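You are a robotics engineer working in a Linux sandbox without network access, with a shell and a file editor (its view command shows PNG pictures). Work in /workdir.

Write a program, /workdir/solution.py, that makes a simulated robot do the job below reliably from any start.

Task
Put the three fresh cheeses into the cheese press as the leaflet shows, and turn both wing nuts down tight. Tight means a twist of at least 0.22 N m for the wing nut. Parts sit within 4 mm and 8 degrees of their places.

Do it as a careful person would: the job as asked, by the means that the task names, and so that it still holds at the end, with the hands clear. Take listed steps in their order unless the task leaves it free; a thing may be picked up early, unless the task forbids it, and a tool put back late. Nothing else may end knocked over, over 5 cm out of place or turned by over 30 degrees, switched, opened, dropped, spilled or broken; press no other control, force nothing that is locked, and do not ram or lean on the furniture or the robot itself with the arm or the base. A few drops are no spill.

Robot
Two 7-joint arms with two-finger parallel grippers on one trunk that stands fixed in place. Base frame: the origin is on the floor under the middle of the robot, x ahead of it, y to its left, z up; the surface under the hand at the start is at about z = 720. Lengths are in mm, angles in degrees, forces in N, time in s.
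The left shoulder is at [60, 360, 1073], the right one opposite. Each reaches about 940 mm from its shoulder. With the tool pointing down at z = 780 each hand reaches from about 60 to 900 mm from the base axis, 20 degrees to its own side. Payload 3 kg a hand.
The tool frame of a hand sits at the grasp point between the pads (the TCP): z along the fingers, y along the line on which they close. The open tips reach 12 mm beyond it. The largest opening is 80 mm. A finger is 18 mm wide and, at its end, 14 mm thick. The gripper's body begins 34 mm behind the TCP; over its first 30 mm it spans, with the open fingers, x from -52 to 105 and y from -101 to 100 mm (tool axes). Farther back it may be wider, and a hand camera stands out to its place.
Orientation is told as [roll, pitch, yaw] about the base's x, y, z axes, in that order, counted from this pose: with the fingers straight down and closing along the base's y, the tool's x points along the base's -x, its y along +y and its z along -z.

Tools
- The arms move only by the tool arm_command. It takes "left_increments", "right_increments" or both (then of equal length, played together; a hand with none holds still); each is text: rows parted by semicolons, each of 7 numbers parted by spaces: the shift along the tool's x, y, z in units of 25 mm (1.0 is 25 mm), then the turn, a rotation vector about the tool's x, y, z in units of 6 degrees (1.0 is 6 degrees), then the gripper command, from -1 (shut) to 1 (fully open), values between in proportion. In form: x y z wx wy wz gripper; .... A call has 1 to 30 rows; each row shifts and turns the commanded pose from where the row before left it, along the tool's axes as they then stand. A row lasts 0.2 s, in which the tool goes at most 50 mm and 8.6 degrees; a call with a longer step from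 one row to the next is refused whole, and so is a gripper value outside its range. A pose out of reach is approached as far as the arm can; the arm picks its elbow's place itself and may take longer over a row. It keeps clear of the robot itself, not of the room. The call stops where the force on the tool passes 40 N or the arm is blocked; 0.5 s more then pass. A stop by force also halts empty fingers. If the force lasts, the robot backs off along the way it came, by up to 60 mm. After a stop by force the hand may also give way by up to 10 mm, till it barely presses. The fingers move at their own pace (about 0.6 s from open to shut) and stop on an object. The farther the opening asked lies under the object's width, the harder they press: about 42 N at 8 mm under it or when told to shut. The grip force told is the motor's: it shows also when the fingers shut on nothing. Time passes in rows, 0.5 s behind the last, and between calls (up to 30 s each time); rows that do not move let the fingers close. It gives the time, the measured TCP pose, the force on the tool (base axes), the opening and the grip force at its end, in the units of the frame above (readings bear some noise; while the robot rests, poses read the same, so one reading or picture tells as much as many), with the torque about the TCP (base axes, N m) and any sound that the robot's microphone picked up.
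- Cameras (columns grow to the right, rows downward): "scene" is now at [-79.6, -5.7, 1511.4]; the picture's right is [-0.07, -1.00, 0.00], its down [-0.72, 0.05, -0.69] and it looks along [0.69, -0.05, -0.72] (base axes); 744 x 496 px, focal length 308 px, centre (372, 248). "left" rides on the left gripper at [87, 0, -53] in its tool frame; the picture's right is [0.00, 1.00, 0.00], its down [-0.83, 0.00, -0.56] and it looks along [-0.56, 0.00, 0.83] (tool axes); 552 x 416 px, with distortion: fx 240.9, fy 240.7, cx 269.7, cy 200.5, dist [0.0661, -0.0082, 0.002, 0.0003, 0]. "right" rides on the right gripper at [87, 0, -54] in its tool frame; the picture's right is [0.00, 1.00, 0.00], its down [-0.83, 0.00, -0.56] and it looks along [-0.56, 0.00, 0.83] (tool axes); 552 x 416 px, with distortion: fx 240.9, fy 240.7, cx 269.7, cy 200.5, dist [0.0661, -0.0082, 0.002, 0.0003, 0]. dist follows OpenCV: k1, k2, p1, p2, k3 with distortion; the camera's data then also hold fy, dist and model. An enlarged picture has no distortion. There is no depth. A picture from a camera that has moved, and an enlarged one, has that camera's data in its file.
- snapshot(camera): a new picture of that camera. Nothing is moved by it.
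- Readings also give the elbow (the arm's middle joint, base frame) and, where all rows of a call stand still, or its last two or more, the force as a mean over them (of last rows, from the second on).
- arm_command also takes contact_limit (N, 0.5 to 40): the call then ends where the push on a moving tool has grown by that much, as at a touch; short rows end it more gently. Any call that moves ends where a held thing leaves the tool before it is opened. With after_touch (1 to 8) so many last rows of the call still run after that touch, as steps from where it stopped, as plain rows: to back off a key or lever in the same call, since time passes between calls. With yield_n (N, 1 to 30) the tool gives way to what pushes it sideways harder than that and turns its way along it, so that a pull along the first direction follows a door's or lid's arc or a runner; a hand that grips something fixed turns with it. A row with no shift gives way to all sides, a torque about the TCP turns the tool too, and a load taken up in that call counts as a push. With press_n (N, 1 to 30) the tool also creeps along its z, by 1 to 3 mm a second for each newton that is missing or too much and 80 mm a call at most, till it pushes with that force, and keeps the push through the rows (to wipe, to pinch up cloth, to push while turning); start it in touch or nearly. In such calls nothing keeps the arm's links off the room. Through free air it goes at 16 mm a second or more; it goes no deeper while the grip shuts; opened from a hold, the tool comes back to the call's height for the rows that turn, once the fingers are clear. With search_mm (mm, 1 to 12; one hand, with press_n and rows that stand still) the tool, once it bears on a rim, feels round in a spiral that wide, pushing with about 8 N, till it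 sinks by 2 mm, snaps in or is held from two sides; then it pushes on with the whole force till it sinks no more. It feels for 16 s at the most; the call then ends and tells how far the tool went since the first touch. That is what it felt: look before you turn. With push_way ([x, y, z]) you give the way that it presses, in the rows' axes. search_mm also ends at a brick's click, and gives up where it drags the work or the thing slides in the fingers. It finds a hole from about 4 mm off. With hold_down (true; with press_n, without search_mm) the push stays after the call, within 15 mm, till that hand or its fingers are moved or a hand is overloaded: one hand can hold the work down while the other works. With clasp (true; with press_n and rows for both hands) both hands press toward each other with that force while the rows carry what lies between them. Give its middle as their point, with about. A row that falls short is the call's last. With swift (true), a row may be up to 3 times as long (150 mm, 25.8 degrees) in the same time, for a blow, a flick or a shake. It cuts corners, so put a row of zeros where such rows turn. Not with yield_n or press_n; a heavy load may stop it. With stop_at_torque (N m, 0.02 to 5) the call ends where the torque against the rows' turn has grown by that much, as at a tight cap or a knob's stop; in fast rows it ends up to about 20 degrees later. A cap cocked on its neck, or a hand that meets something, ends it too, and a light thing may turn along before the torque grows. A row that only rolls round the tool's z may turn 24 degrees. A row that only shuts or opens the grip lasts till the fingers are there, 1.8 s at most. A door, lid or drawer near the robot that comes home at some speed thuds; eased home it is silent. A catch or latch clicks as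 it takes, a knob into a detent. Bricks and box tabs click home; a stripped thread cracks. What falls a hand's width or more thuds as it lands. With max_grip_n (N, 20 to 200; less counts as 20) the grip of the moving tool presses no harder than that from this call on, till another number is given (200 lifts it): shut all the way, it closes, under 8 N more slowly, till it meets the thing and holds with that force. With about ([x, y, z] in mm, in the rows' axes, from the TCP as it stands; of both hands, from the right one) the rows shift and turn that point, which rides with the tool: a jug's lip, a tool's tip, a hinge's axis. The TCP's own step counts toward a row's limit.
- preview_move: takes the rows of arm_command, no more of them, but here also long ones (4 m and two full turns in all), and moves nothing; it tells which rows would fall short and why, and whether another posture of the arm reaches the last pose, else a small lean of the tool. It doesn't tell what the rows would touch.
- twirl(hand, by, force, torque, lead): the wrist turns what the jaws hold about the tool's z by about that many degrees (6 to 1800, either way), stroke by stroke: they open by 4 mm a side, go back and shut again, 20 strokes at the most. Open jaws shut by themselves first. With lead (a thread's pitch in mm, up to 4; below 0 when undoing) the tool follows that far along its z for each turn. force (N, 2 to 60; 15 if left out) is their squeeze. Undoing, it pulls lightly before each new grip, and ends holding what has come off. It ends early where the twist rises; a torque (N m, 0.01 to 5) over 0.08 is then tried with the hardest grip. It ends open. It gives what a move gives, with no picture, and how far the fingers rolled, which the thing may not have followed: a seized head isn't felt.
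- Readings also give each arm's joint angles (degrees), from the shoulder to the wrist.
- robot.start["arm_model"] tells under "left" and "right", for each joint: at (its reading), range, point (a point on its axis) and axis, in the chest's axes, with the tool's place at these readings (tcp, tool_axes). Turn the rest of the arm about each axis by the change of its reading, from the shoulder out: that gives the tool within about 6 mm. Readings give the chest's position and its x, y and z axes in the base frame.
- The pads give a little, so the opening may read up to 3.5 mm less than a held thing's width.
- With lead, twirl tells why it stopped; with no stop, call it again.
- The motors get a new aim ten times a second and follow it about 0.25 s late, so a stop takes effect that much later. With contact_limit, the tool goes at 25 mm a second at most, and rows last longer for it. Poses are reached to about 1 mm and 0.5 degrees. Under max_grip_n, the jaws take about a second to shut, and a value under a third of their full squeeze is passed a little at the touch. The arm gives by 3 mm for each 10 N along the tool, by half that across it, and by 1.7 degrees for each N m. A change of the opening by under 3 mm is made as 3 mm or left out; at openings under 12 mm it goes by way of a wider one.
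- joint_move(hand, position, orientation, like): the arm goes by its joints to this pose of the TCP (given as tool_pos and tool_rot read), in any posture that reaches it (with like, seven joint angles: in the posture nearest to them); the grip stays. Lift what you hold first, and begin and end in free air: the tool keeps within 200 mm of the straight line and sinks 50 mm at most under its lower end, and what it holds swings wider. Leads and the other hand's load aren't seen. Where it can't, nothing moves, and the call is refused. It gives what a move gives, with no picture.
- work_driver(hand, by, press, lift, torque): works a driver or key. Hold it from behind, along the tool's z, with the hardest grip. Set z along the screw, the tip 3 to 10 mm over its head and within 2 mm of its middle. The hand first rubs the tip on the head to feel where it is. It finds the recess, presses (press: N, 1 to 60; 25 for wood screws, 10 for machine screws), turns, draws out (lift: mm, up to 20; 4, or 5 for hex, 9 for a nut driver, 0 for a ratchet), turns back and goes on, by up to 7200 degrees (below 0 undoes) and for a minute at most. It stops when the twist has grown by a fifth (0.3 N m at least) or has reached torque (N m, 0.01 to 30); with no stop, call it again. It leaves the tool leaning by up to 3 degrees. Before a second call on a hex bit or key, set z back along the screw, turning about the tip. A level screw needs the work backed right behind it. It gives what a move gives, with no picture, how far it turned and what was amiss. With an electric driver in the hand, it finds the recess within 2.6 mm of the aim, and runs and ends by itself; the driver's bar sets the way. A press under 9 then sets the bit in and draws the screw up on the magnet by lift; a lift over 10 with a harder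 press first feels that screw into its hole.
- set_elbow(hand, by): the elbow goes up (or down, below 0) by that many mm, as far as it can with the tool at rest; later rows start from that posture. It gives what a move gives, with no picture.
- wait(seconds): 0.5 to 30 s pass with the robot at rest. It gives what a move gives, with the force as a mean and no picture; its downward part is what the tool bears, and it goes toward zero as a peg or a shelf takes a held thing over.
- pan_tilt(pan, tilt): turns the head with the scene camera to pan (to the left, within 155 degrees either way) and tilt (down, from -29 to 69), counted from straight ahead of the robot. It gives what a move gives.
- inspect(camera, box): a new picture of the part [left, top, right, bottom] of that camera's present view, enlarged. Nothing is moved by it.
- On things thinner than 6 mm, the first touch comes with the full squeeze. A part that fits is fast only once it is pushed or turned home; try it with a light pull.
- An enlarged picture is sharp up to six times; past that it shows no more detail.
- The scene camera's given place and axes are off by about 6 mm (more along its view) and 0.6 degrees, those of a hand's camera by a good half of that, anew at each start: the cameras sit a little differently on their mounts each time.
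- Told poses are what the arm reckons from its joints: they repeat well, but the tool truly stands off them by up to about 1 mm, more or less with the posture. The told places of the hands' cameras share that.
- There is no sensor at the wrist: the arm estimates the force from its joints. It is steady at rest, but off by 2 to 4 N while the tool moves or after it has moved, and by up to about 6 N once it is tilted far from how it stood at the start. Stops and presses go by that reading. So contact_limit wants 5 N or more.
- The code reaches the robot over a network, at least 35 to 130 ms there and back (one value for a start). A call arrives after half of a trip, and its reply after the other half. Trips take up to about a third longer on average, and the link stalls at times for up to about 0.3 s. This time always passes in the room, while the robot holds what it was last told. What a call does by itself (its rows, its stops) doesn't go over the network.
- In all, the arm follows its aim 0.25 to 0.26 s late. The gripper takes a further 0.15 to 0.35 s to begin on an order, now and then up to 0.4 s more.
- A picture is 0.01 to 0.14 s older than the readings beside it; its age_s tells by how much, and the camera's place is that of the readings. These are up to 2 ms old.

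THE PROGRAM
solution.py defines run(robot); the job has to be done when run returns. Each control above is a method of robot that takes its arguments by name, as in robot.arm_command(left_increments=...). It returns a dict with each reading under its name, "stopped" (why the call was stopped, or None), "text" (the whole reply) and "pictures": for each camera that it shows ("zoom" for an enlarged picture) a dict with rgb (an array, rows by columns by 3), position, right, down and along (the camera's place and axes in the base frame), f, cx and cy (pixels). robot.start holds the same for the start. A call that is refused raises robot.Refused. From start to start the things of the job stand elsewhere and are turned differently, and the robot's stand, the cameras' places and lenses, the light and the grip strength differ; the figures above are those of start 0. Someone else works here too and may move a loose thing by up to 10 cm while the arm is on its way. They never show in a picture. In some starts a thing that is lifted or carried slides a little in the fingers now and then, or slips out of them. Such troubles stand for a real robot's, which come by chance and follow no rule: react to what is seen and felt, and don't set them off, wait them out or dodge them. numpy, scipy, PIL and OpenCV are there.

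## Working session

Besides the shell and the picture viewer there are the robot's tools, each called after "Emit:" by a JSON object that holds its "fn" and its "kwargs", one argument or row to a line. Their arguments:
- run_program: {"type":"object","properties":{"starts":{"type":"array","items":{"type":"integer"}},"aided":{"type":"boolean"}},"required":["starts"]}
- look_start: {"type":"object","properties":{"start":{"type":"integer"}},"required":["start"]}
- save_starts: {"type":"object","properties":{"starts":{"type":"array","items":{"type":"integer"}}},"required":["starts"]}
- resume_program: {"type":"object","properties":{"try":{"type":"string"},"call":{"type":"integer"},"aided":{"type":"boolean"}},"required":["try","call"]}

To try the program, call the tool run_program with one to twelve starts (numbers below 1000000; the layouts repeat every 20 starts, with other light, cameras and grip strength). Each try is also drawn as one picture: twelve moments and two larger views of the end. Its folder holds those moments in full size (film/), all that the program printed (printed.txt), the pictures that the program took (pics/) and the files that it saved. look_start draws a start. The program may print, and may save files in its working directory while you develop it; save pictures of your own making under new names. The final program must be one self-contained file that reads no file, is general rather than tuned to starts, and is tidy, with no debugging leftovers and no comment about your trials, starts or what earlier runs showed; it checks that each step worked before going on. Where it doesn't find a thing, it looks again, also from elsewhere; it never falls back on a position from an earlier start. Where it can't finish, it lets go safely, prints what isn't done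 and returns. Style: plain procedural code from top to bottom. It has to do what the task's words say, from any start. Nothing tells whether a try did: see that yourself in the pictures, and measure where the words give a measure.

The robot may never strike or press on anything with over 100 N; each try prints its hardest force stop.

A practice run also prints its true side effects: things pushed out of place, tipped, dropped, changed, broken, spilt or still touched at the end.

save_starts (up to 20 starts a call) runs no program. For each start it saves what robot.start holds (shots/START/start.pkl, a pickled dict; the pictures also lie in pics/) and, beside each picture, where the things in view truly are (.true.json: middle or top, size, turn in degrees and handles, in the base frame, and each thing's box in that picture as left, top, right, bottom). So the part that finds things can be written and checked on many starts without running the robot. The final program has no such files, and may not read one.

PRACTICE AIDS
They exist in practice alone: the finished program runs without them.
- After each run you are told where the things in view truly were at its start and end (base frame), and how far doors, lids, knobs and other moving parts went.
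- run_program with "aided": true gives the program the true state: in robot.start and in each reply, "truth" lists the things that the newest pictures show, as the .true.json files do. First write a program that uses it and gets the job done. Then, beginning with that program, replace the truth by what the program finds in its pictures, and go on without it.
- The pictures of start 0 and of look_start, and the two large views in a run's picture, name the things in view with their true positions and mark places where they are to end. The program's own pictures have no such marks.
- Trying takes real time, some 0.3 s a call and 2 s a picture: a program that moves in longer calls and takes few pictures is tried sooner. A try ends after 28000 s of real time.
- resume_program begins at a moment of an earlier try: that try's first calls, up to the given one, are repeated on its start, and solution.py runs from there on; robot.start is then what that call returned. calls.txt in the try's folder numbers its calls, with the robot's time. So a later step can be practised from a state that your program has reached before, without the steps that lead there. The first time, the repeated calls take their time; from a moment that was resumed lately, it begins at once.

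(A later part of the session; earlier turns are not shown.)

```bash
cd /workdir/runs; for d in 029_*; do echo == $d; cat $d/printed.txt; tail -2 $d/notes.txt; done
```

```text
== 029_start21
Traceback (most recent call last):
  File "solution.py", line 1722, in run
    try: _run(robot)
         ~~~~^^^^^^^
  File "solution.py", line 1622, in run
    steps[0][1]()
    ~~~~~~~~~~~^^
  File "solution.py", line 1572, in get_ready
    find_press()
    ~~~~~~~~~~^^
  File "solution.py", line 1679, in g
    note(name, fn[1](pre,r,*a,**k) if isinstance(fn,tuple) else fn(r,*a,**k))
    ~~~~^^^^^^^^^^^^^^^^^^^^^^^^^^^^^^^^^^^^^^^^^^^^^^^^^^^^^^^^^^^^^^^^^^^^^
  File "solution.py", line 1640, in note
    print('%6.1f' % getattr(world, 'reading', {}).get('t', 0), *a, file=f)
    ~~~~~^^^^^^^^^^^^^^^^^^^^^^^^^^^^^^^^^^^^^^^^^^^^^^^^^^^^^^^^^^^^^^^^^
TypeError: print() got an unexpected keyword argument 'file'

During handling of the above exception, another exception occurred:

Traceback (most recent call last):
  File "solution.py", line 1723, in run
    finally: dump(); note('real %.0f'%(time.time()-_W0))
             ~~~~^^
  File "solution.py", line 1666, in dump
    note('cpu', round(time.process_time() - _T0), 'calls', NCALL[0], 'pics', len(LOG))
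    ~~~~^^^^^^^^^^^^^^^^^^^^^^^^^^^^^^^^^^^^^^^^^^^^^^^^^^^^^^^^^^^^^^^^^^^^^^^^^^^^^^
  File "solution.py", line 1640, in note
    print('%6.1f' % getattr(world, 'reading', {}).get('t', 0), *a, file=f)
    ~~~~~^^^^^^^^^^^^^^^^^^^^^^^^^^^^^^^^^^^^^^^^^^^^^^^^^^^^^^^^^^^^^^^^^
TypeError: print() got an unexpected keyword argument 'file'
== 029_start22
Traceback (most recent call last):
  File "solution.py", line 1722, in run
    try: _run(robot)
         ~~~~^^^^^^^
  File "solution.py", line 1622, in run
    steps[0][1]()
    ~~~~~~~~~~~^^
  File "solution.py", line 1572, in get_ready
    find_press()
    ~~~~~~~~~~^^
  File "solution.py", line 1679, in g
    note(name, fn[1](pre,r,*a,**k) if isinstance(fn,tuple) else fn(r,*a,**k))
    ~~~~^^^^^^^^^^^^^^^^^^^^^^^^^^^^^^^^^^^^^^^^^^^^^^^^^^^^^^^^^^^^^^^^^^^^^
  File "solution.py", line 1640, in note
    print('%6.1f' % getattr(world, 'reading', {}).get('t', 0), *a, file=f)
    ~~~~~^^^^^^^^^^^^^^^^^^^^^^^^^^^^^^^^^^^^^^^^^^^^^^^^^^^^^^^^^^^^^^^^^
TypeError: print() got an unexpected keyword argument 'file'

During handling of the above exception, another exception occurred:

Traceback (most recent call last):
  File "solution.py", line 1723, in run
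    finally: dump(); note('real %.0f'%(time.time()-_W0))
             ~~~~^^
  File "solution.py", line 1666, in dump
    note('cpu', round(time.process_time() - _T0), 'calls', NCALL[0], 'pics', len(LOG))
    ~~~~^^^^^^^^^^^^^^^^^^^^^^^^^^^^^^^^^^^^^^^^^^^^^^^^^^^^^^^^^^^^^^^^^^^^^^^^^^^^^^
  File "solution.py", line 1640, in note
    print('%6.1f' % getattr(world, 'reading', {}).get('t', 0), *a, file=f)
    ~~~~~^^^^^^^^^^^^^^^^^^^^^^^^^^^^^^^^^^^^^^^^^^^^^^^^^^^^^^^^^^^^^^^^^
TypeError: print() got an unexpected keyword argument 'file'
== 029_start23
Traceback (most recent call last):
  File "solution.py", line 1722, in run
    try: _run(robot)
         ~~~~^^^^^^^
  File "solution.py", line 1622, in run
    steps[0][1]()
    ~~~~~~~~~~~^^
  File "solution.py", line 1572, in get_ready
    find_press()
    ~~~~~~~~~~^^
  File "solution.py", line 1679, in g
    note(name, fn[1](pre,r,*a,**k) if isinstance(fn,tuple) else fn(r,*a,**k))
    ~~~~^^^^^^^^^^^^^^^^^^^^^^^^^^^^^^^^^^^^^^^^^^^^^^^^^^^^^^^^^^^^^^^^^^^^^
  File "solution.py", line 1640, in note
    print('%6.1f' % getattr(world, 'reading', {}).get('t', 0), *a, file=f)
    ~~~~~^^^^^^^^^^^^^^^^^^^^^^^^^^^^^^^^^^^^^^^^^^^^^^^^^^^^^^^^^^^^^^^^^
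TypeError: print() got an unexpected keyword argument 'file'

During handling of the above exception, another exception occurred:

Traceback (most recent call last):
  File "solution.py", line 1723, in run
    finally: dump(); note('real %.0f'%(time.time()-_W0))
             ~~~~^^
  File "solution.py", line 1666, in dump
    note('cpu', round(time.process_time() - _T0), 'calls', NCALL[0], 'pics', len(LOG))
    ~~~~^^^^^^^^^^^^^^^^^^^^^^^^^^^^^^^^^^^^^^^^^^^^^^^^^^^^^^^^^^^^^^^^^^^^^^^^^^^^^^
  File "solution.py", line 1640, in note
    print('%6.1f' % getattr(world, 'reading', {}).get('t', 0), *a, file=f)
    ~~~~~^^^^^^^^^^^^^^^^^^^^^^^^^^^^^^^^^^^^^^^^^^^^^^^^^^^^^^^^^^^^^^^^^
TypeError: print() got an unexpected keyword argument 'file'
== 029_start24
Traceback (most recent call last):
  File "solution.py", line 1722, in run
    try: _run(robot)
         ~~~~^^^^^^^
  File "solution.py", line 1622, in run
    steps[0][1]()
    ~~~~~~~~~~~^^
  File "solution.py", line 1572, in get_ready
    find_press()
    ~~~~~~~~~~^^
  File "solution.py", line 1679, in g
    note(name, fn[1](pre,r,*a,**k) if isinstance(fn,tuple) else fn(r,*a,**k))
    ~~~~^^^^^^^^^^^^^^^^^^^^^^^^^^^^^^^^^^^^^^^^^^^^^^^^^^^^^^^^^^^^^^^^^^^^^
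  File "solution.py", line 1640, in note
    print('%6.1f' % getattr(world, 'reading', {}).get('t', 0), *a, file=f)
    ~~~~~^^^^^^^^^^^^^^^^^^^^^^^^^^^^^^^^^^^^^^^^^^^^^^^^^^^^^^^^^^^^^^^^^
TypeError: print() got an unexpected keyword argument 'file'

During handling of the above exception, another exception occurred:

Traceback (most recent call last):
  File "solution.py", line 1723, in run
    finally: dump(); note('real %.0f'%(time.time()-_W0))
             ~~~~^^
  File "solution.py", line 1666, in dump
    note('cpu', round(time.process_time() - _T0), 'calls', NCALL[0], 'pics', len(LOG))
    ~~~~^^^^^^^^^^^^^^^^^^^^^^^^^^^^^^^^^^^^^^^^^^^^^^^^^^^^^^^^^^^^^^^^^^^^^^^^^^^^^^
  File "solution.py", line 1640, in note
    print('%6.1f' % getattr(world, 'reading', {}).get('t', 0), *a, file=f)
    ~~~~~^^^^^^^^^^^^^^^^^^^^^^^^^^^^^^^^^^^^^^^^^^^^^^^^^^^^^^^^^^^^^^^^^
TypeError: print() got an unexpected keyword argument 'file'
```

```bash
cd /workdir; cat mk.sh; wc -l src/*; cat src/dbg.py src/e_m.py
```

```text
#!/bin/bash
# mk.sh [extra files]: builds solution.py from the parts plus the given extras
cd /workdir/src; cat p[0-9]*.py "$@" > ../solution.py; python3 -c "import ast;ast.parse(open('/workdir/solution.py').read())"
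   71 src/dbg.py
   17 src/e_a.py
   16 src/e_b.py
   23 src/e_c.py
   23 src/e_data.py
   23 src/e_m.py
   81 src/p1_geometry.py
  214 src/p2_shapes.py
  200 src/p3_motion.py
  270 src/p4_vision.py
  233 src/p5_find.py
  304 src/p6_handle.py
  129 src/p7_steps.py
  131 src/p8_nuts.py
   67 src/p9_main.py
 1802 total


# ================= development aids
import pickle, time, os
np.set_printoptions(precision=2, suppress=True, linewidth=200)
LOG = []
_T0 = time.process_time()
np.set_printoptions(legacy='1.25')
def note(*a):
    with open('notes.txt', 'a') as f:
        print('%6.1f' % getattr(world, 'reading', {}).get('t', 0), *a, file=f)
def fmt(T):
    return '%s ax %s yaw %.1f' % (T[:3, 3].round(1), T[:3, 2].round(3), heading(T[:3, 0]))
def show(h, tag=''):
    r = world.reading
    note(tag, h, r[h+'_tool_pos'], r[h+'_tool_rot'], 'F', r[h+'_wrist_force'], 'M', r[h+'_moment'], 'w', r[h+'_gripper_width'], r[h+'_finger_force'], 'q', np.round(r[h+'_joint angles']))
_command = command
NCALL = [0]
def command(name, **a):
    r = _command(name, **a)
    NCALL[0] += 1
    if r.get('stopped'): note('  STOP', name, r['stopped'][:110])
    if 'truth' in r and r.get('pictures'): world.truth = r['truth']
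    return r
_make_view = make_view
def make_view(picture, pose):
    v = _make_view(picture, pose); v.raw = {k: picture[k] for k in ('f', 'cx', 'cy')}; return v
_picture_of = picture_of
def picture_of(camera, point, radius):
    v = _picture_of(camera, point, radius)
    v.index = len(LOG)
    LOG.append(dict(v.raw, png=cv2.imencode('.png', v.rgb)[1], pose=v.pose, hands=v.hands, camera=camera, point=np.array(point), radius=radius,
                    truth=getattr(world, 'truth', None), t=world.reading['t'], things=[(t.kind, t.pose.copy(), t.placed, t.hand) for t in world.things], mount=world.mount[camera]))
    return v
def dump():
    pickle.dump(LOG, open('log.pkl', 'wb'))
    note('cpu', round(time.process_time() - _T0), 'calls', NCALL[0], 'pics', len(LOG))
def true_of(name):
    return [t for t in getattr(world, 'truth', []) if name in t['name']]
NAME={'bed':'bed','beam':'beam','board':'draining','leaflet':'leaflet','mould':'mould','cheese':'fresh','follower':'follower','nut':'nut'}
def terr(kind,pose):
    c=middle(kind,pose); ts=true_of(NAME[kind])
    if not ts: return ''
    t=min(ts,key=lambda t:norm(c[:2]-t['centre'][:2])); return 'ERR %s tilt %.1f/%s'%((c-t['centre']).round(1),lean(pose),t.get('tilt'))
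def traced(name, fn):
    f=globals()[name]
    def g(*a,**k):
        pre=fn[0](*a,**k) if isinstance(fn,tuple) else None
        r=f(*a,**k)
        note(name, fn[1](pre,r,*a,**k) if isinstance(fn,tuple) else fn(r,*a,**k))
        return r
    globals()[name]=g
def dd(a,b):
    c=inv(a)@b; return '%s %s'%((b-a)[:3,3].round(1),turn_of(b@inv(a)).round(1))
traced('examine',(lambda t,v:t.pose.copy(),lambda p,r,t,v:'%s #%d %.2f d %s %s'%(t.kind,v[0].index,r,dd(p,t.pose),terr(t.kind,t.pose))))
traced('fit_load',(lambda h,v:load_of(h).pose.copy(),lambda p,r,h,v:'#%d %.2f d %s %s'%(v[0].index,r,dd(p,load_of(h).pose),terr(load_of(h).kind,load_of(h).pose))))
traced('fit_base',(lambda t,v:t.pose.copy(),lambda p,r,t,v:'%s %.2f d %s %s'%(t.kind,r,dd(p,t.pose),terr(t.kind,t.pose))))
traced('choose',lambda r,t,st,p:'%s none'%st if r is None else '%s %s %s at %s hold %s %.0f w %s %s cpu %.0f'%(st,r[0],r[1].kind,r[1].pose[:3,3].round(),r[2][:3,3].round(),180-lean(r[2]),r[3],att(r[0],r[1].pose@r[2]),time.process_time()-_T0))
traced('grip',lambda r,h,t,w:'%.1f %.1f'%(opening(h),world.reading[h+'_finger_force']))
traced('line_up',lambda r,h,p,o:att(h,r))
traced('sits_right',lambda r,h,t:'%s %s'%(r,terr(t.kind,t.pose)))
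def save(tag):
    pickle.dump(dict(ncall=NCALL[0],**{k:v for k,v in vars(world).items() if k not in('robot','reading')}),open(tag+'.pkl','wb')); note('SAVE',tag,'call',NCALL[0])
def restore(robot,path):
    d=pickle.load(open(path,'rb')); NCALL[0]=d.pop('ncall'); vars(world).update(d); world.robot=robot; world.reading=robot.start
    for l in world.lens.values():
        if 'size' not in l: l['size']=np.array(l['rgb'].shape[1::-1]); l['rgb']=None
    if 'left_tool_pos' not in robot.start: command('wait',seconds=.5)
def att(h,p):
    s,y,r=attitude(h,p); return 'sw %.0f,%.0f roll %.0f'%(s[0],s[1],r)
traced('fit_rods',(lambda v,s:the('bed').pose.copy(),lambda p,r,v,s:'%.2f d %s'%(r,dd(p,the('bed').pose))))
traced('catch_thread',lambda r,h,p:'%s h %.1f'%(r,over_seat(load_of(h))))
def brief(h):
    r=world.reading; return '%s F %s w %s'%(r[h+'_tool_pos'],r[h+'_wrist_force'],r[h+'_gripper_width'])
traced('stroke',lambda r,h,n,m,s,**k:'%s %.0f %s h %.1f %s'%(h,r[0],r[1],over_seat(n),brief(h)))
traced('see_on_rod',(lambda h,n:n.pose.copy(),lambda p,r,h,n:'%.2f d %s h %.1f %s'%(r,dd(p,n.pose),over_seat(n),terr('nut',n.pose))))
traced('find_bed_again',(lambda:the('bed').pose.copy(),lambda p,r:'d %s %s beyond %.0f'%(dd(p,the('bed').pose),terr('bed',the('bed').pose),beyond_reach(the('bed').pose))))
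traced('find_press',lambda r:'%s beam %s beyond %.0f'%(terr('bed',the('bed').pose),terr('beam',the('beam').pose),beyond_reach(the('bed').pose)))
traced('survey',lambda r:'missing %s'%missing())
traced('find_again',lambda r,k,p:'%s missing %s'%(k,missing()))
_print=print
def print(*a): note('PRINT',*a); _print(*a)
def staged(name):
    f=globals()[name]
    def g(*a):
        tag='%s_%s_%d'%(name,'_'.join(str(x) for x in a),NCALL[0]); save(tag); note('real %.0f'%(time.time()-_W0))
        return f(*a)
    globals()[name]=g
_W0=time.time()
for _n in ('put_in','start_nut','tighten','recover','draw_bed_near'): staged(_n)
_run=run
def run(robot):
    try: _run(robot)
    finally: dump(); note('real %.0f'%(time.time()-_W0))
```

```bash
cd /workdir; cat src/p1_geometry.py src/p2_shapes.py src/p3_motion.py
```

```text
"""Fills the cheese press as its leaflet shows and turns both wing nuts down tight.

Poses are 4 x 4 matrices in the base frame; lengths are in mm and angles in degrees.
Every thing is found by fitting the edges of its shape to the cameras' pictures.
"""
from functools import lru_cache, partial
from itertools import product
from types import SimpleNamespace

import cv2
import numpy as np
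from numpy.linalg import inv, norm
from scipy.spatial.transform import Rotation

X, Y, Z = np.eye(3)
DOWN = np.diag([-1.0, 1.0, -1.0, 1.0])
HANDS = ("left", "right")
SIDE = {"left": 1, "right": -1}
OTHER = {"left": "right", "right": "left"}

world = SimpleNamespace()


class Trouble(Exception):
    """A step did not work out."""


# ---------------------------------------------------------------- poses

def unit(vector):
    return vector / np.maximum(norm(vector, axis=-1, keepdims=True), 1e-9)


def shift(offset):
    pose = np.eye(4)
    pose[:3, 3] = offset
    return pose


def turn(vector):
    """The rotation about a vector by as many degrees as it is long."""
    pose = np.eye(4)
    pose[:3, :3] = cv2.Rodrigues(np.radians(vector))[0]
    return pose


def turn_about(point, vector):
    return shift(point) @ turn(vector) @ shift(-point)


def turn_of(pose):
    return Rotation.from_matrix(pose[:3, :3]).as_rotvec(degrees=True)


def turn_between(start, end):
    """The shortest rotation vector that takes one direction to another."""
    axis = np.cross(start, end)
    return unit(axis) * np.degrees(np.arctan2(norm(axis), start @ end))


def apply(pose, points):
    return np.asarray(points, float) @ pose[:3, :3].T + pose[:3, 3]


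def heading(vector):
    return np.degrees(np.arctan2(vector[1], vector[0]))


def bearing(degrees):
    return turn(degrees * Z)[:3, 0]


def wrap(degrees, period=360):
    return (degrees + period / 2) % period - period / 2


def lean(pose):
    """How far the pose's z axis is off the upright."""
    return norm(turn_between(Z, pose[:3, 2]))


# ---------------------------------------------------------------- shapes
# A shape's origin is the middle of its foot. Its edges are rows of a point and a direction,
# as seen from an eye; its gap tells how far points lie outside it.

RECESSES = (-78.0, 0.0, 78.0)
RODS = (-128.0, 128.0)
RECESS_FLOOR, BED_TOP, BEAM_SEAT, NUT_SEAT, ROD_TOP = 26.0, 32.0, 112.0, 130.0, 144.0
MOULD_FLOOR = 4.0
HEIGHT = {"mould": 62.0, "cheese": 40.0, "follower": 42.0, "beam": 18.0, "nut": 22.0,
          "bed": BED_TOP, "rods": ROD_TOP, "board": 10.0, "leaflet": 265.0}
RADIUS = {"mould": 43.0, "cheese": 33.0, "follower": 34.0, "beam": 150.0, "nut": 24.0,
          "bed": 185.0, "board": 440.0, "leaflet": 270.0}
WING = np.array([(8.6, 2.7), (17, 5), (21, 14), (19, 22), (12.2, 22), (7.2, 11)])
WING_HALF = 1.8
BOARD_BOXES = np.array([[-112, -425, -20, 112, 425, 10], [-100, -415, 0, -10, -161, 12],
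                        [-100, -90, 0, -44, -80, 22], [-100, 80, 0, -44, 90, 22],
                        [52, -283, 0, 58, -277, 20], [52, -373, 0, 58, -367, 20]], float).reshape(-1, 2, 3)
FINGER_EDGES = np.array([
    [8.95, 9.45, 9.5, 9.16, 9.45, -5.55], [8.74, 14.51, 8.88, 9.15, 14.43, -6.0],
    [8.71, 8.03, -6.19, -9.17, 8.05, -6.17], [9.44, 7.86, -6.24, 10.22, 17.63, -22.44],
    [-8.92, 7.95, -6.03, -9.52, 16.2, -21.02], [9.19, 15.61, -6.04, 10.58, 24.0, -20.81],
    [8.54, 2.01, 9.62, 8.68, 12.5, 9.78], [8.74, 1.0, -5.55, 8.73, 7.0, -5.57],
    [-9.01, 2.01, -5.49, -9.07, 7.0, -5.6]]).reshape(-1, 2, 3)
FINGER_BOXES = np.array([[-6, 0, 9, 6, 14, 12], [-9, 0, -6, 9, 14, 9], [-10, 4, -14, 10, 20, -6],
                         [-11, 10, -34, 11, 27, -14]], float).reshape(-1, 2, 3)
BODY_BOXES = np.array([[-19, -101, -110, 19, 101, -34], [-52, -17, -81, -19, 17, -44],
                       [75, -15, -83, 109, 15, -50], [19, -8, -100, 80, 8, -68],
                       [-42, -42, -260, 42, 42, -110]], float).reshape(-1, 2, 3)


def ring(radius, z, y=0.0, spacing=3.5):
    angle = np.linspace(0, 2 * np.pi, max(12, int(2 * np.pi * radius / spacing)), endpoint=False)
    cos, sin, zero = np.cos(angle), np.sin(angle), 0 * angle
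    return np.c_[radius * cos, y + radius * sin, z + zero, -sin, cos, zero]


def line(start, end, spacing=3.5):
    start, along = np.array(start, float), np.subtract(end, start)
    count = max(2, int(norm(along) / spacing))
    share = (np.arange(count)[:, None] + 0.8) / (count + 0.6)
    return np.c_[start + share * along, np.tile(unit(along), (count, 1))]


def flanks(eye, radius, low, high, y=0.0, spacing=3.5):
    """The two outlines of an upright cylinder."""
    sight = eye[:2] - (0, y)
    half = np.arccos(min(1.0, radius / max(norm(sight), 1e-6)))
    feet = [(radius * np.cos(a), y + radius * np.sin(a))
            for a in np.arctan2(sight[1], sight[0]) + np.array([half, -half])]
    return np.vstack([line((*foot, low), (*foot, high), spacing) for foot in feet])


def outline(corners, spacing):
    return np.vstack([line(a, b, spacing) for a, b in zip(corners, np.roll(corners, -1, axis=0))])


def block_edges(half_x, half_y, height, long_spacing, short_spacing):
    corners = np.array([(1, 1, 0), (-1, 1, 0), (-1, -1, 0), (1, -1, 0)]) * (half_x, half_y, 0)
    edges = [line(corners[i - 1] + z * Z, corners[i] + z * Z, short_spacing if i % 2 else long_spacing)
             for i in range(4) for z in (0, height)]
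    return np.vstack(edges + [line(corner, corner + height * Z) for corner in corners])


@lru_cache(maxsize=None)
def fixed_edges(kind):
    if kind == "mould":
        edges = [ring(30, 62), ring(26.6, 62), ring(26.6, MOULD_FLOOR), ring(30, 3)]
    elif kind == "cheese":
        edges = [ring(22.5, 40), ring(25.5, 36), ring(25.5, 4), ring(22.5, 0)]
    elif kind == "follower":
        edges = [ring(26, 10), ring(26, 3), ring(12, 10), ring(12, 41, spacing=2), ring(11, 42)]
    elif kind == "beam":
        edges = [block_edges(16, 148, 18, 10, 2.5)] + [ring(4.9, z, y, 1.1) for y in RODS for z in (0, 18)]
    elif kind == "rods":
        edges = [ring(radius, z, y, 0.8) for y in RODS for radius, z in ((2.9, ROD_TOP), (4, ROD_TOP - 1.3))]
    elif kind == "bed":
        edges = [block_edges(48, 148, BED_TOP, 4, 4)] + [ring(31, BED_TOP, y) for y in RECESSES]
    elif kind == "nut":
        edges = [ring(radius, z, spacing=2) for radius in (9, 4.3) for z in (0, 11)]
        edges += [outline([(side * x, face * WING_HALF, z) for x, z in WING], 2)
                  for side in (1, -1) for face in (1, -1)]
    elif kind == "board":
        edges = [outline([(112, 425, 10), (-112, 425, 10), (-112, -425, 10), (112, -425, 10)], 8)]
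    else:
        foot, up = np.array([-96.0, 0, 0]), np.array([138.0, 0, 265]) / 300
        edges = [line(foot + h * up - 200 * Y, foot + h * up + 200 * Y, 10) for h in (0, 10, 141, 273, 300)]
        edges += [line(foot + y * Y, foot + y * Y + 273 * up, 10) for y in (-210, -100, 0, 100, 210)]
    return np.vstack(edges)


def shape_edges(kind, eye):
    edges = [fixed_edges(kind)]
    if kind == "mould":
        edges += [flanks(eye, 30, 3, 62)]
    elif kind == "cheese":
        edges += [flanks(eye, 25.5, 4, 36)]
    elif kind == "follower":
        edges += [flanks(eye, 12, 10, 41, spacing=2.5), flanks(eye, 26, 3, 10)]
    elif kind == "nut":
        edges += [flanks(eye, 9, 0, 11, spacing=1.5)]
    elif kind == "bed":
        edges += [flanks(eye, 4, BED_TOP + 10, ROD_TOP - 2, y) for y in RODS]
    elif kind == "rods":
        edges += [flanks(eye, 4, ROD_TOP - 40, ROD_TOP - 1.3, y, 2) for y in RODS]
    return np.vstack(edges)


def box_gap(points, low, high):
    x, y, z = (np.maximum(low[i] - points[..., i], points[..., i] - high[i]) for i in range(3))
    outside = np.sqrt(np.maximum(x, 0) ** 2 + np.maximum(y, 0) ** 2 + np.maximum(z, 0) ** 2)
    return outside + np.minimum(np.maximum(np.maximum(x, y), z), 0)


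def round_gap(points, heights, radii, y=0.0):
    z = points[..., 2]
    out = np.hypot(points[..., 0], points[..., 1] - y) - np.interp(z, heights, radii)
    up = np.maximum(heights[0] - z, z - heights[-1])
    return np.hypot(np.maximum(out, 0), np.maximum(up, 0)) + np.minimum(np.maximum(out, up), 0)


def shape_gap(kind, points):
    if kind == "mould":
        return np.maximum(round_gap(points, (0, 3, 62), (28, 30, 30)),
                          -round_gap(points, (MOULD_FLOOR, 99), (26.6, 26.6)))
    if kind == "cheese":
        return round_gap(points, (0, 4, 36, 40), (22.5, 25.5, 25.5, 22.5))
    if kind == "follower":
        return np.minimum(round_gap(points, (0, 3, 10), (24, 26, 26)),
                          round_gap(points, (5, 41, 42), (12, 12, 11)))
    if kind == "board":
        return np.min([box_gap(points, *box) for box in BOARD_BOXES], axis=0)
    half = np.abs(points * (1, 1, 0)) + points * Z
    if kind == "beam":
        return np.maximum(box_gap(half, (-16, -148, 0), (16, 148, 18)),
                          -round_gap(half, (-9, 27), (4.9, 4.9), RODS[1]))
    if kind == "bed":
        gap = box_gap(half, (-48, -148, 0), (48, 148, BED_TOP))
        for y in RECESSES[1:]:
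            gap = np.maximum(gap, -round_gap(half, (RECESS_FLOOR, 60), (31, 31), y))
        return np.minimum(gap, shape_gap("rods", points))
    if kind == "rods":
        return round_gap(half, (0, ROD_TOP - 1.3, ROD_TOP), (4, 4, 2.9), RODS[1])
    if kind == "nut":
        sides = unit(np.roll(WING, -1, axis=0) - WING) @ [[0, -1], [1, 0]]
        wing = (half[..., ::2] @ sides.T - (sides * WING).sum(1)).max(-1)
        hub = np.maximum(round_gap(half, (0, 11), (9, 9)), -round_gap(half, (-9, 20), (4.3, 4.3)))
        return np.minimum(hub, np.maximum(wing, half[..., 1] - WING_HALF))
    face = (points - (-96, 0, 0)) @ unit(np.array([-265.0, 0, 138]))
    return np.maximum(face, box_gap(points, (-96, -210, 0), (96, 210, 265)))


@lru_cache(maxsize=None)
def inner_points(kind):
    """Points spread through the inside of a shape."""
    edges = fixed_edges(kind)[:, :3]
    points = np.random.default_rng(0).uniform(edges.min(0), edges.max(0), (8000, 3))
    if kind == "nut":
        points[::2, 1] /= 9
    return points[shape_gap(kind, points) < -0.7][:150]


def finger_boxes(width):
    boxes = FINGER_BOXES + (0, width / 2, 0)
    return np.concatenate([boxes, np.sort(boxes * (1, -1, 1), axis=1)])


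def finger_edges(width):
    return np.vstack([line(*(ends + width / 2 * Y) * (1, side, 1), 1.5)
                      for ends in FINGER_EDGES for side in (1, -1)])


def box_skin(boxes, spacing):
    """Points that cover the faces of boxes."""
    skins = []
    for low, high in boxes:
        ticks = [np.linspace(a, b, int(np.ceil((b - a) / spacing)) + 1) for a, b in zip(low, high)]
        grid = np.stack(np.meshgrid(*ticks), axis=-1).reshape(-1, 3)
        skins.append(grid[(np.isclose(grid, low) | np.isclose(grid, high)).any(1)])
    return np.vstack(skins)


@lru_cache(maxsize=None)
def hand_skin(width):
    """Points on the fingers, and points on the rest of the hand."""
    fingers = finger_boxes(width)
    tips = fingers[:, 0, 2] >= -6
    return (np.vstack([box_skin(fingers[tips], 4), box_skin(fingers[~tips], 9)]),
            np.vstack([box_skin(BODY_BOXES[:-1], 10), box_skin(BODY_BOXES[-1:], 25)]))


def make_thing(kind, pose):
    return SimpleNamespace(kind=kind, pose=pose, placed=False, hand=None, grasp=None)


def middle(kind, pose):
    return apply(pose, HEIGHT[kind] / 2 * Z)


def gap_to(thing, points):
    return shape_gap(thing.kind, apply(inv(thing.pose), points))


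def things_of(kind, placed=None):
    return [thing for thing in world.things if thing.kind == kind and placed in (None, thing.placed)]


def the(kind):
    return things_of(kind)[0]


def forget(thing):
    world.things = [other for other in world.things if other is not thing]


# ---------------------------------------------------------------- arms

SHOULDER = {hand: np.array([60.0, 360.0 * SIDE[hand], 1073.0]) for hand in HANDS}
LONGEST_STRETCH = 712.0
WRIST_MIDDLE, WRIST_TRAVEL = 45.0, 164.0


def command(name, **arguments):
    """Calls the robot and keeps its newest readings."""
    try:
        reply = getattr(world.robot, name)(**arguments)
    except world.robot.Refused as refusal:
        raise Trouble(f"the robot refused {name}: {refusal}")
    if "left_tool_pos" in reply:
        world.reading = reply
        for thing in world.things:
            if thing.hand:
                thing.pose = tool(thing.hand) @ thing.grasp
    return reply


def tool(hand):
    pose = shift(world.reading[hand + "_tool_pos"])
    pose[:3, :3] = Rotation.from_euler("xyz", world.reading[hand + "_tool_rot"], degrees=True).as_matrix()
    return pose @ DOWN


def opening(hand):
    return world.reading[hand + "_gripper_width"]


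def load_of(hand):
    return next((thing for thing in world.things if thing.hand == hand), None)


def attitude(hand, pose):
    """The tool's swing from straight down, its yaw, and the wrist's roll from the middle of its travel."""
    swing = turn_between(-Z, pose[:3, 2])
    easy = heading(pose[:3, 3] - SHOULDER[hand]) - SIDE[hand] * WRIST_MIDDLE
    roll = wrap(heading(-(turn(-swing) @ pose)[:3, 0]) - easy)
    return swing, easy + roll, roll


def wrist(hand, pose):
    """Where the wrist's middle lies for a pose of the tool."""
    back = apply(pose, -207 * Z)
    inward = apply(turn(turn_between(-Z, pose[:3, 2])), unit((SHOULDER[hand] - back) * (1, 1, 0)))
    return back + 88 * inward


def stretch(hand, pose):
    return norm(wrist(hand, pose) - SHOULDER[hand])


def glide(hand, start, end, step=40.0, angle=8.0):
    """Poses along a straight line, eased at both ends, that keep the wrist within its travel."""
    (swing, yaw, _), (last_swing, last_yaw, _) = attitude(hand, start), attitude(hand, end)
    way = end[:3, 3] - start[:3, 3]
    count = int(np.ceil(max(norm(way) / step, (norm(last_swing - swing) + abs(last_yaw - yaw)) / angle)))
    weights = np.r_[0.5, np.ones(count - 1), 0.5] if count > 2 else np.ones(max(count, 1))
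    return [shift(start[:3, 3] + share * way) @ turn(swing + share * (last_swing - swing))
            @ turn((yaw + share * (last_yaw - yaw)) * Z) @ DOWN
            for share in np.cumsum(weights) / weights.sum()]


def rows_along(hand, poses):
    grip = world.jaws[hand] / 40 - 1
    steps = [inv(a) @ b for a, b in zip(poses, poses[1:])]
    rows = [(*step[:3, 3] / 25, *turn_of(step) / 6, grip) for step in steps]
    return {hand + "_increments": ";".join(" ".join(f"{value:.4f}" for value in row) for row in rows)}


def follow(hand, path, **options):
    """Plays a list of poses; returns why the arm stopped early, or None."""
    poses = [tool(hand)] + path
    for first in range(0, len(path), 30):
        stopped = command("arm_command", **rows_along(hand, poses[first:first + 31]), **options)["stopped"]
        if stopped:
            return stopped
    return None


def move(hand, goal, step=40.0, **options):
    return follow(hand, glide(hand, tool(hand), goal, step), **options)


def settle(hand, goal, within=0.35):
    """Steps up to a pose until the arm reads as standing on it."""
    for _ in range(4):
        error = inv(tool(hand)) @ goal
        if norm(error[:3, 3]) < within and norm(turn_of(error)) < 0.6 * within:
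            break
        move(hand, goal, 10)


def in_reach(hand, goals):
    """Asks the robot whether the arm can pass through these poses."""
    poses = [tool(hand)]
    for goal in goals:
        poses += glide(hand, poses[-1], goal, 400, 50)
    poses = poses if len(poses) <= 31 else poses[:1] + poses[:0:-2][::-1]
    try:
        return "fall short" not in command("preview_move", **rows_along(hand, poses))["text"]
    except Trouble:
        return False


def set_jaws(hand, width, force=200):
    world.jaws[hand] = width
    command("arm_command", **rows_along(hand, [np.eye(4)] * 4), max_grip_n=force)


# ---------------------------------------------------------------- room for the hand

def gaps_around(points, ignore=()):
    """The least gap from some points to the table and to each thing near them."""
    gaps = [points[:, 2].min() - world.table]
    for thing in world.things:
        if thing.hand is None and not any(thing is other for other in ignore):
            near = norm(points - middle(thing.kind, thing.pose), axis=1) < RADIUS[thing.kind] + 40
            near &= points[:, 2] < world.table + {"board": 50, "leaflet": 305}.get(thing.kind, 200)
            if near.any():
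                gaps.append(gap_to(thing, points[near]).min())
    return np.array(gaps)


def pose_cost(hand, pose, width, ignore=(), finger_room=0.4):
    """How awkward a pose is for a hand: infinite where it is out of reach or would touch something."""
    swing, _, roll = attitude(hand, pose)
    spare_reach, spare_roll = LONGEST_STRETCH - stretch(hand, pose), WRIST_TRAVEL - 12 - abs(roll)
    if spare_reach < 0 or spare_roll < 0 or wrist(hand, pose)[2] < world.table + 90:
        return np.inf
    fingers, body = (apply(pose, skin) for skin in hand_skin(round(width)))
    finger_gaps, body_gaps = gaps_around(fingers, ignore), gaps_around(body)
    if finger_gaps.min() < finger_room or body_gaps.min() < 4:
        return np.inf
    low = body[body[:, 2] < world.table + 220]
    beyond = np.max(np.abs(apply(inv(world.middle), low)[:, :2] - (-100, 0)) - (230, 560), initial=0)
    return (np.exp(-finger_gaps / 3).sum() + 4 * np.exp(-body_gaps / 7).sum() + beyond / 40
            + np.exp(-spare_reach / 12) + np.exp(-spare_roll / 20) + abs(roll) / 600 + (norm(swing) / 50) ** 2)


def free_room(hand, pose, ignore=()):
    """The least gap between the hand, with what it holds, and the things around."""
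    points = list(hand_skin(round(opening(hand))))
    load = load_of(hand)
    if load:
        points.append(apply(load.grasp, fixed_edges(load.kind)[:, :3]))
    return gaps_around(apply(pose, np.vstack(points)), ignore).min()


def route(hand, goal):
    """The corners of the lowest way to a pose that passes over everything."""
    start = tool(hand)
    wanted = min(14, free_room(hand, start) - 1, free_room(hand, goal) - 1)
    lowest = max(start[2, 3], goal[2, 3])
    if norm((goal - start)[:2, 3]) > 30:
        lowest = max(lowest, world.table + (125 if load_of(hand) else 105))
    for height in np.arange(lowest, max(lowest + 1, world.table + 320), 15):
        corners = [shift((height - pose[2, 3]) * Z) @ pose for pose in (start, goal)]
        if all(free_room(hand, pose) >= wanted for pose in glide(hand, *corners, 20, 10)):
            break
    return corners + [goal]


def squeezing(hand):
    return world.reading[hand + "_finger_force"] > 0.8 and opening(hand) > 2


def check_load(hand):
    load = load_of(hand)
    if load and not squeezing(hand):
        world.lost_at = load.pose[:3, 3]
        forget(load)
        raise Trouble(f"the {load.kind} has slipped out of the {hand} hand")


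def travel(hand, goal):
    """Brings the hand through free air to a pose."""
    for _ in range(2):
        path = [tool(hand)]
        for corner in route(hand, goal):
            if not np.allclose(corner, path[-1], atol=1e-3):
                path += glide(hand, path[-1], corner, 30 if load_of(hand) else 40)
        stopped = follow(hand, path[1:])
        check_load(hand)
        error = inv(tool(hand)) @ goal
        if norm(error[:3, 3]) < 5 and norm(turn_of(error)) < 3:
            return
        if stopped:
            move(hand, shift(30 * Z) @ tool(hand))
    raise Trouble(f"the {hand} hand does not get to its place")


def park(hand):
    goal = shift((430, 500 * SIDE[hand], 1020)) @ DOWN
    if norm((goal - tool(hand))[:3, 3]) > 10:
        travel(hand, goal)
```

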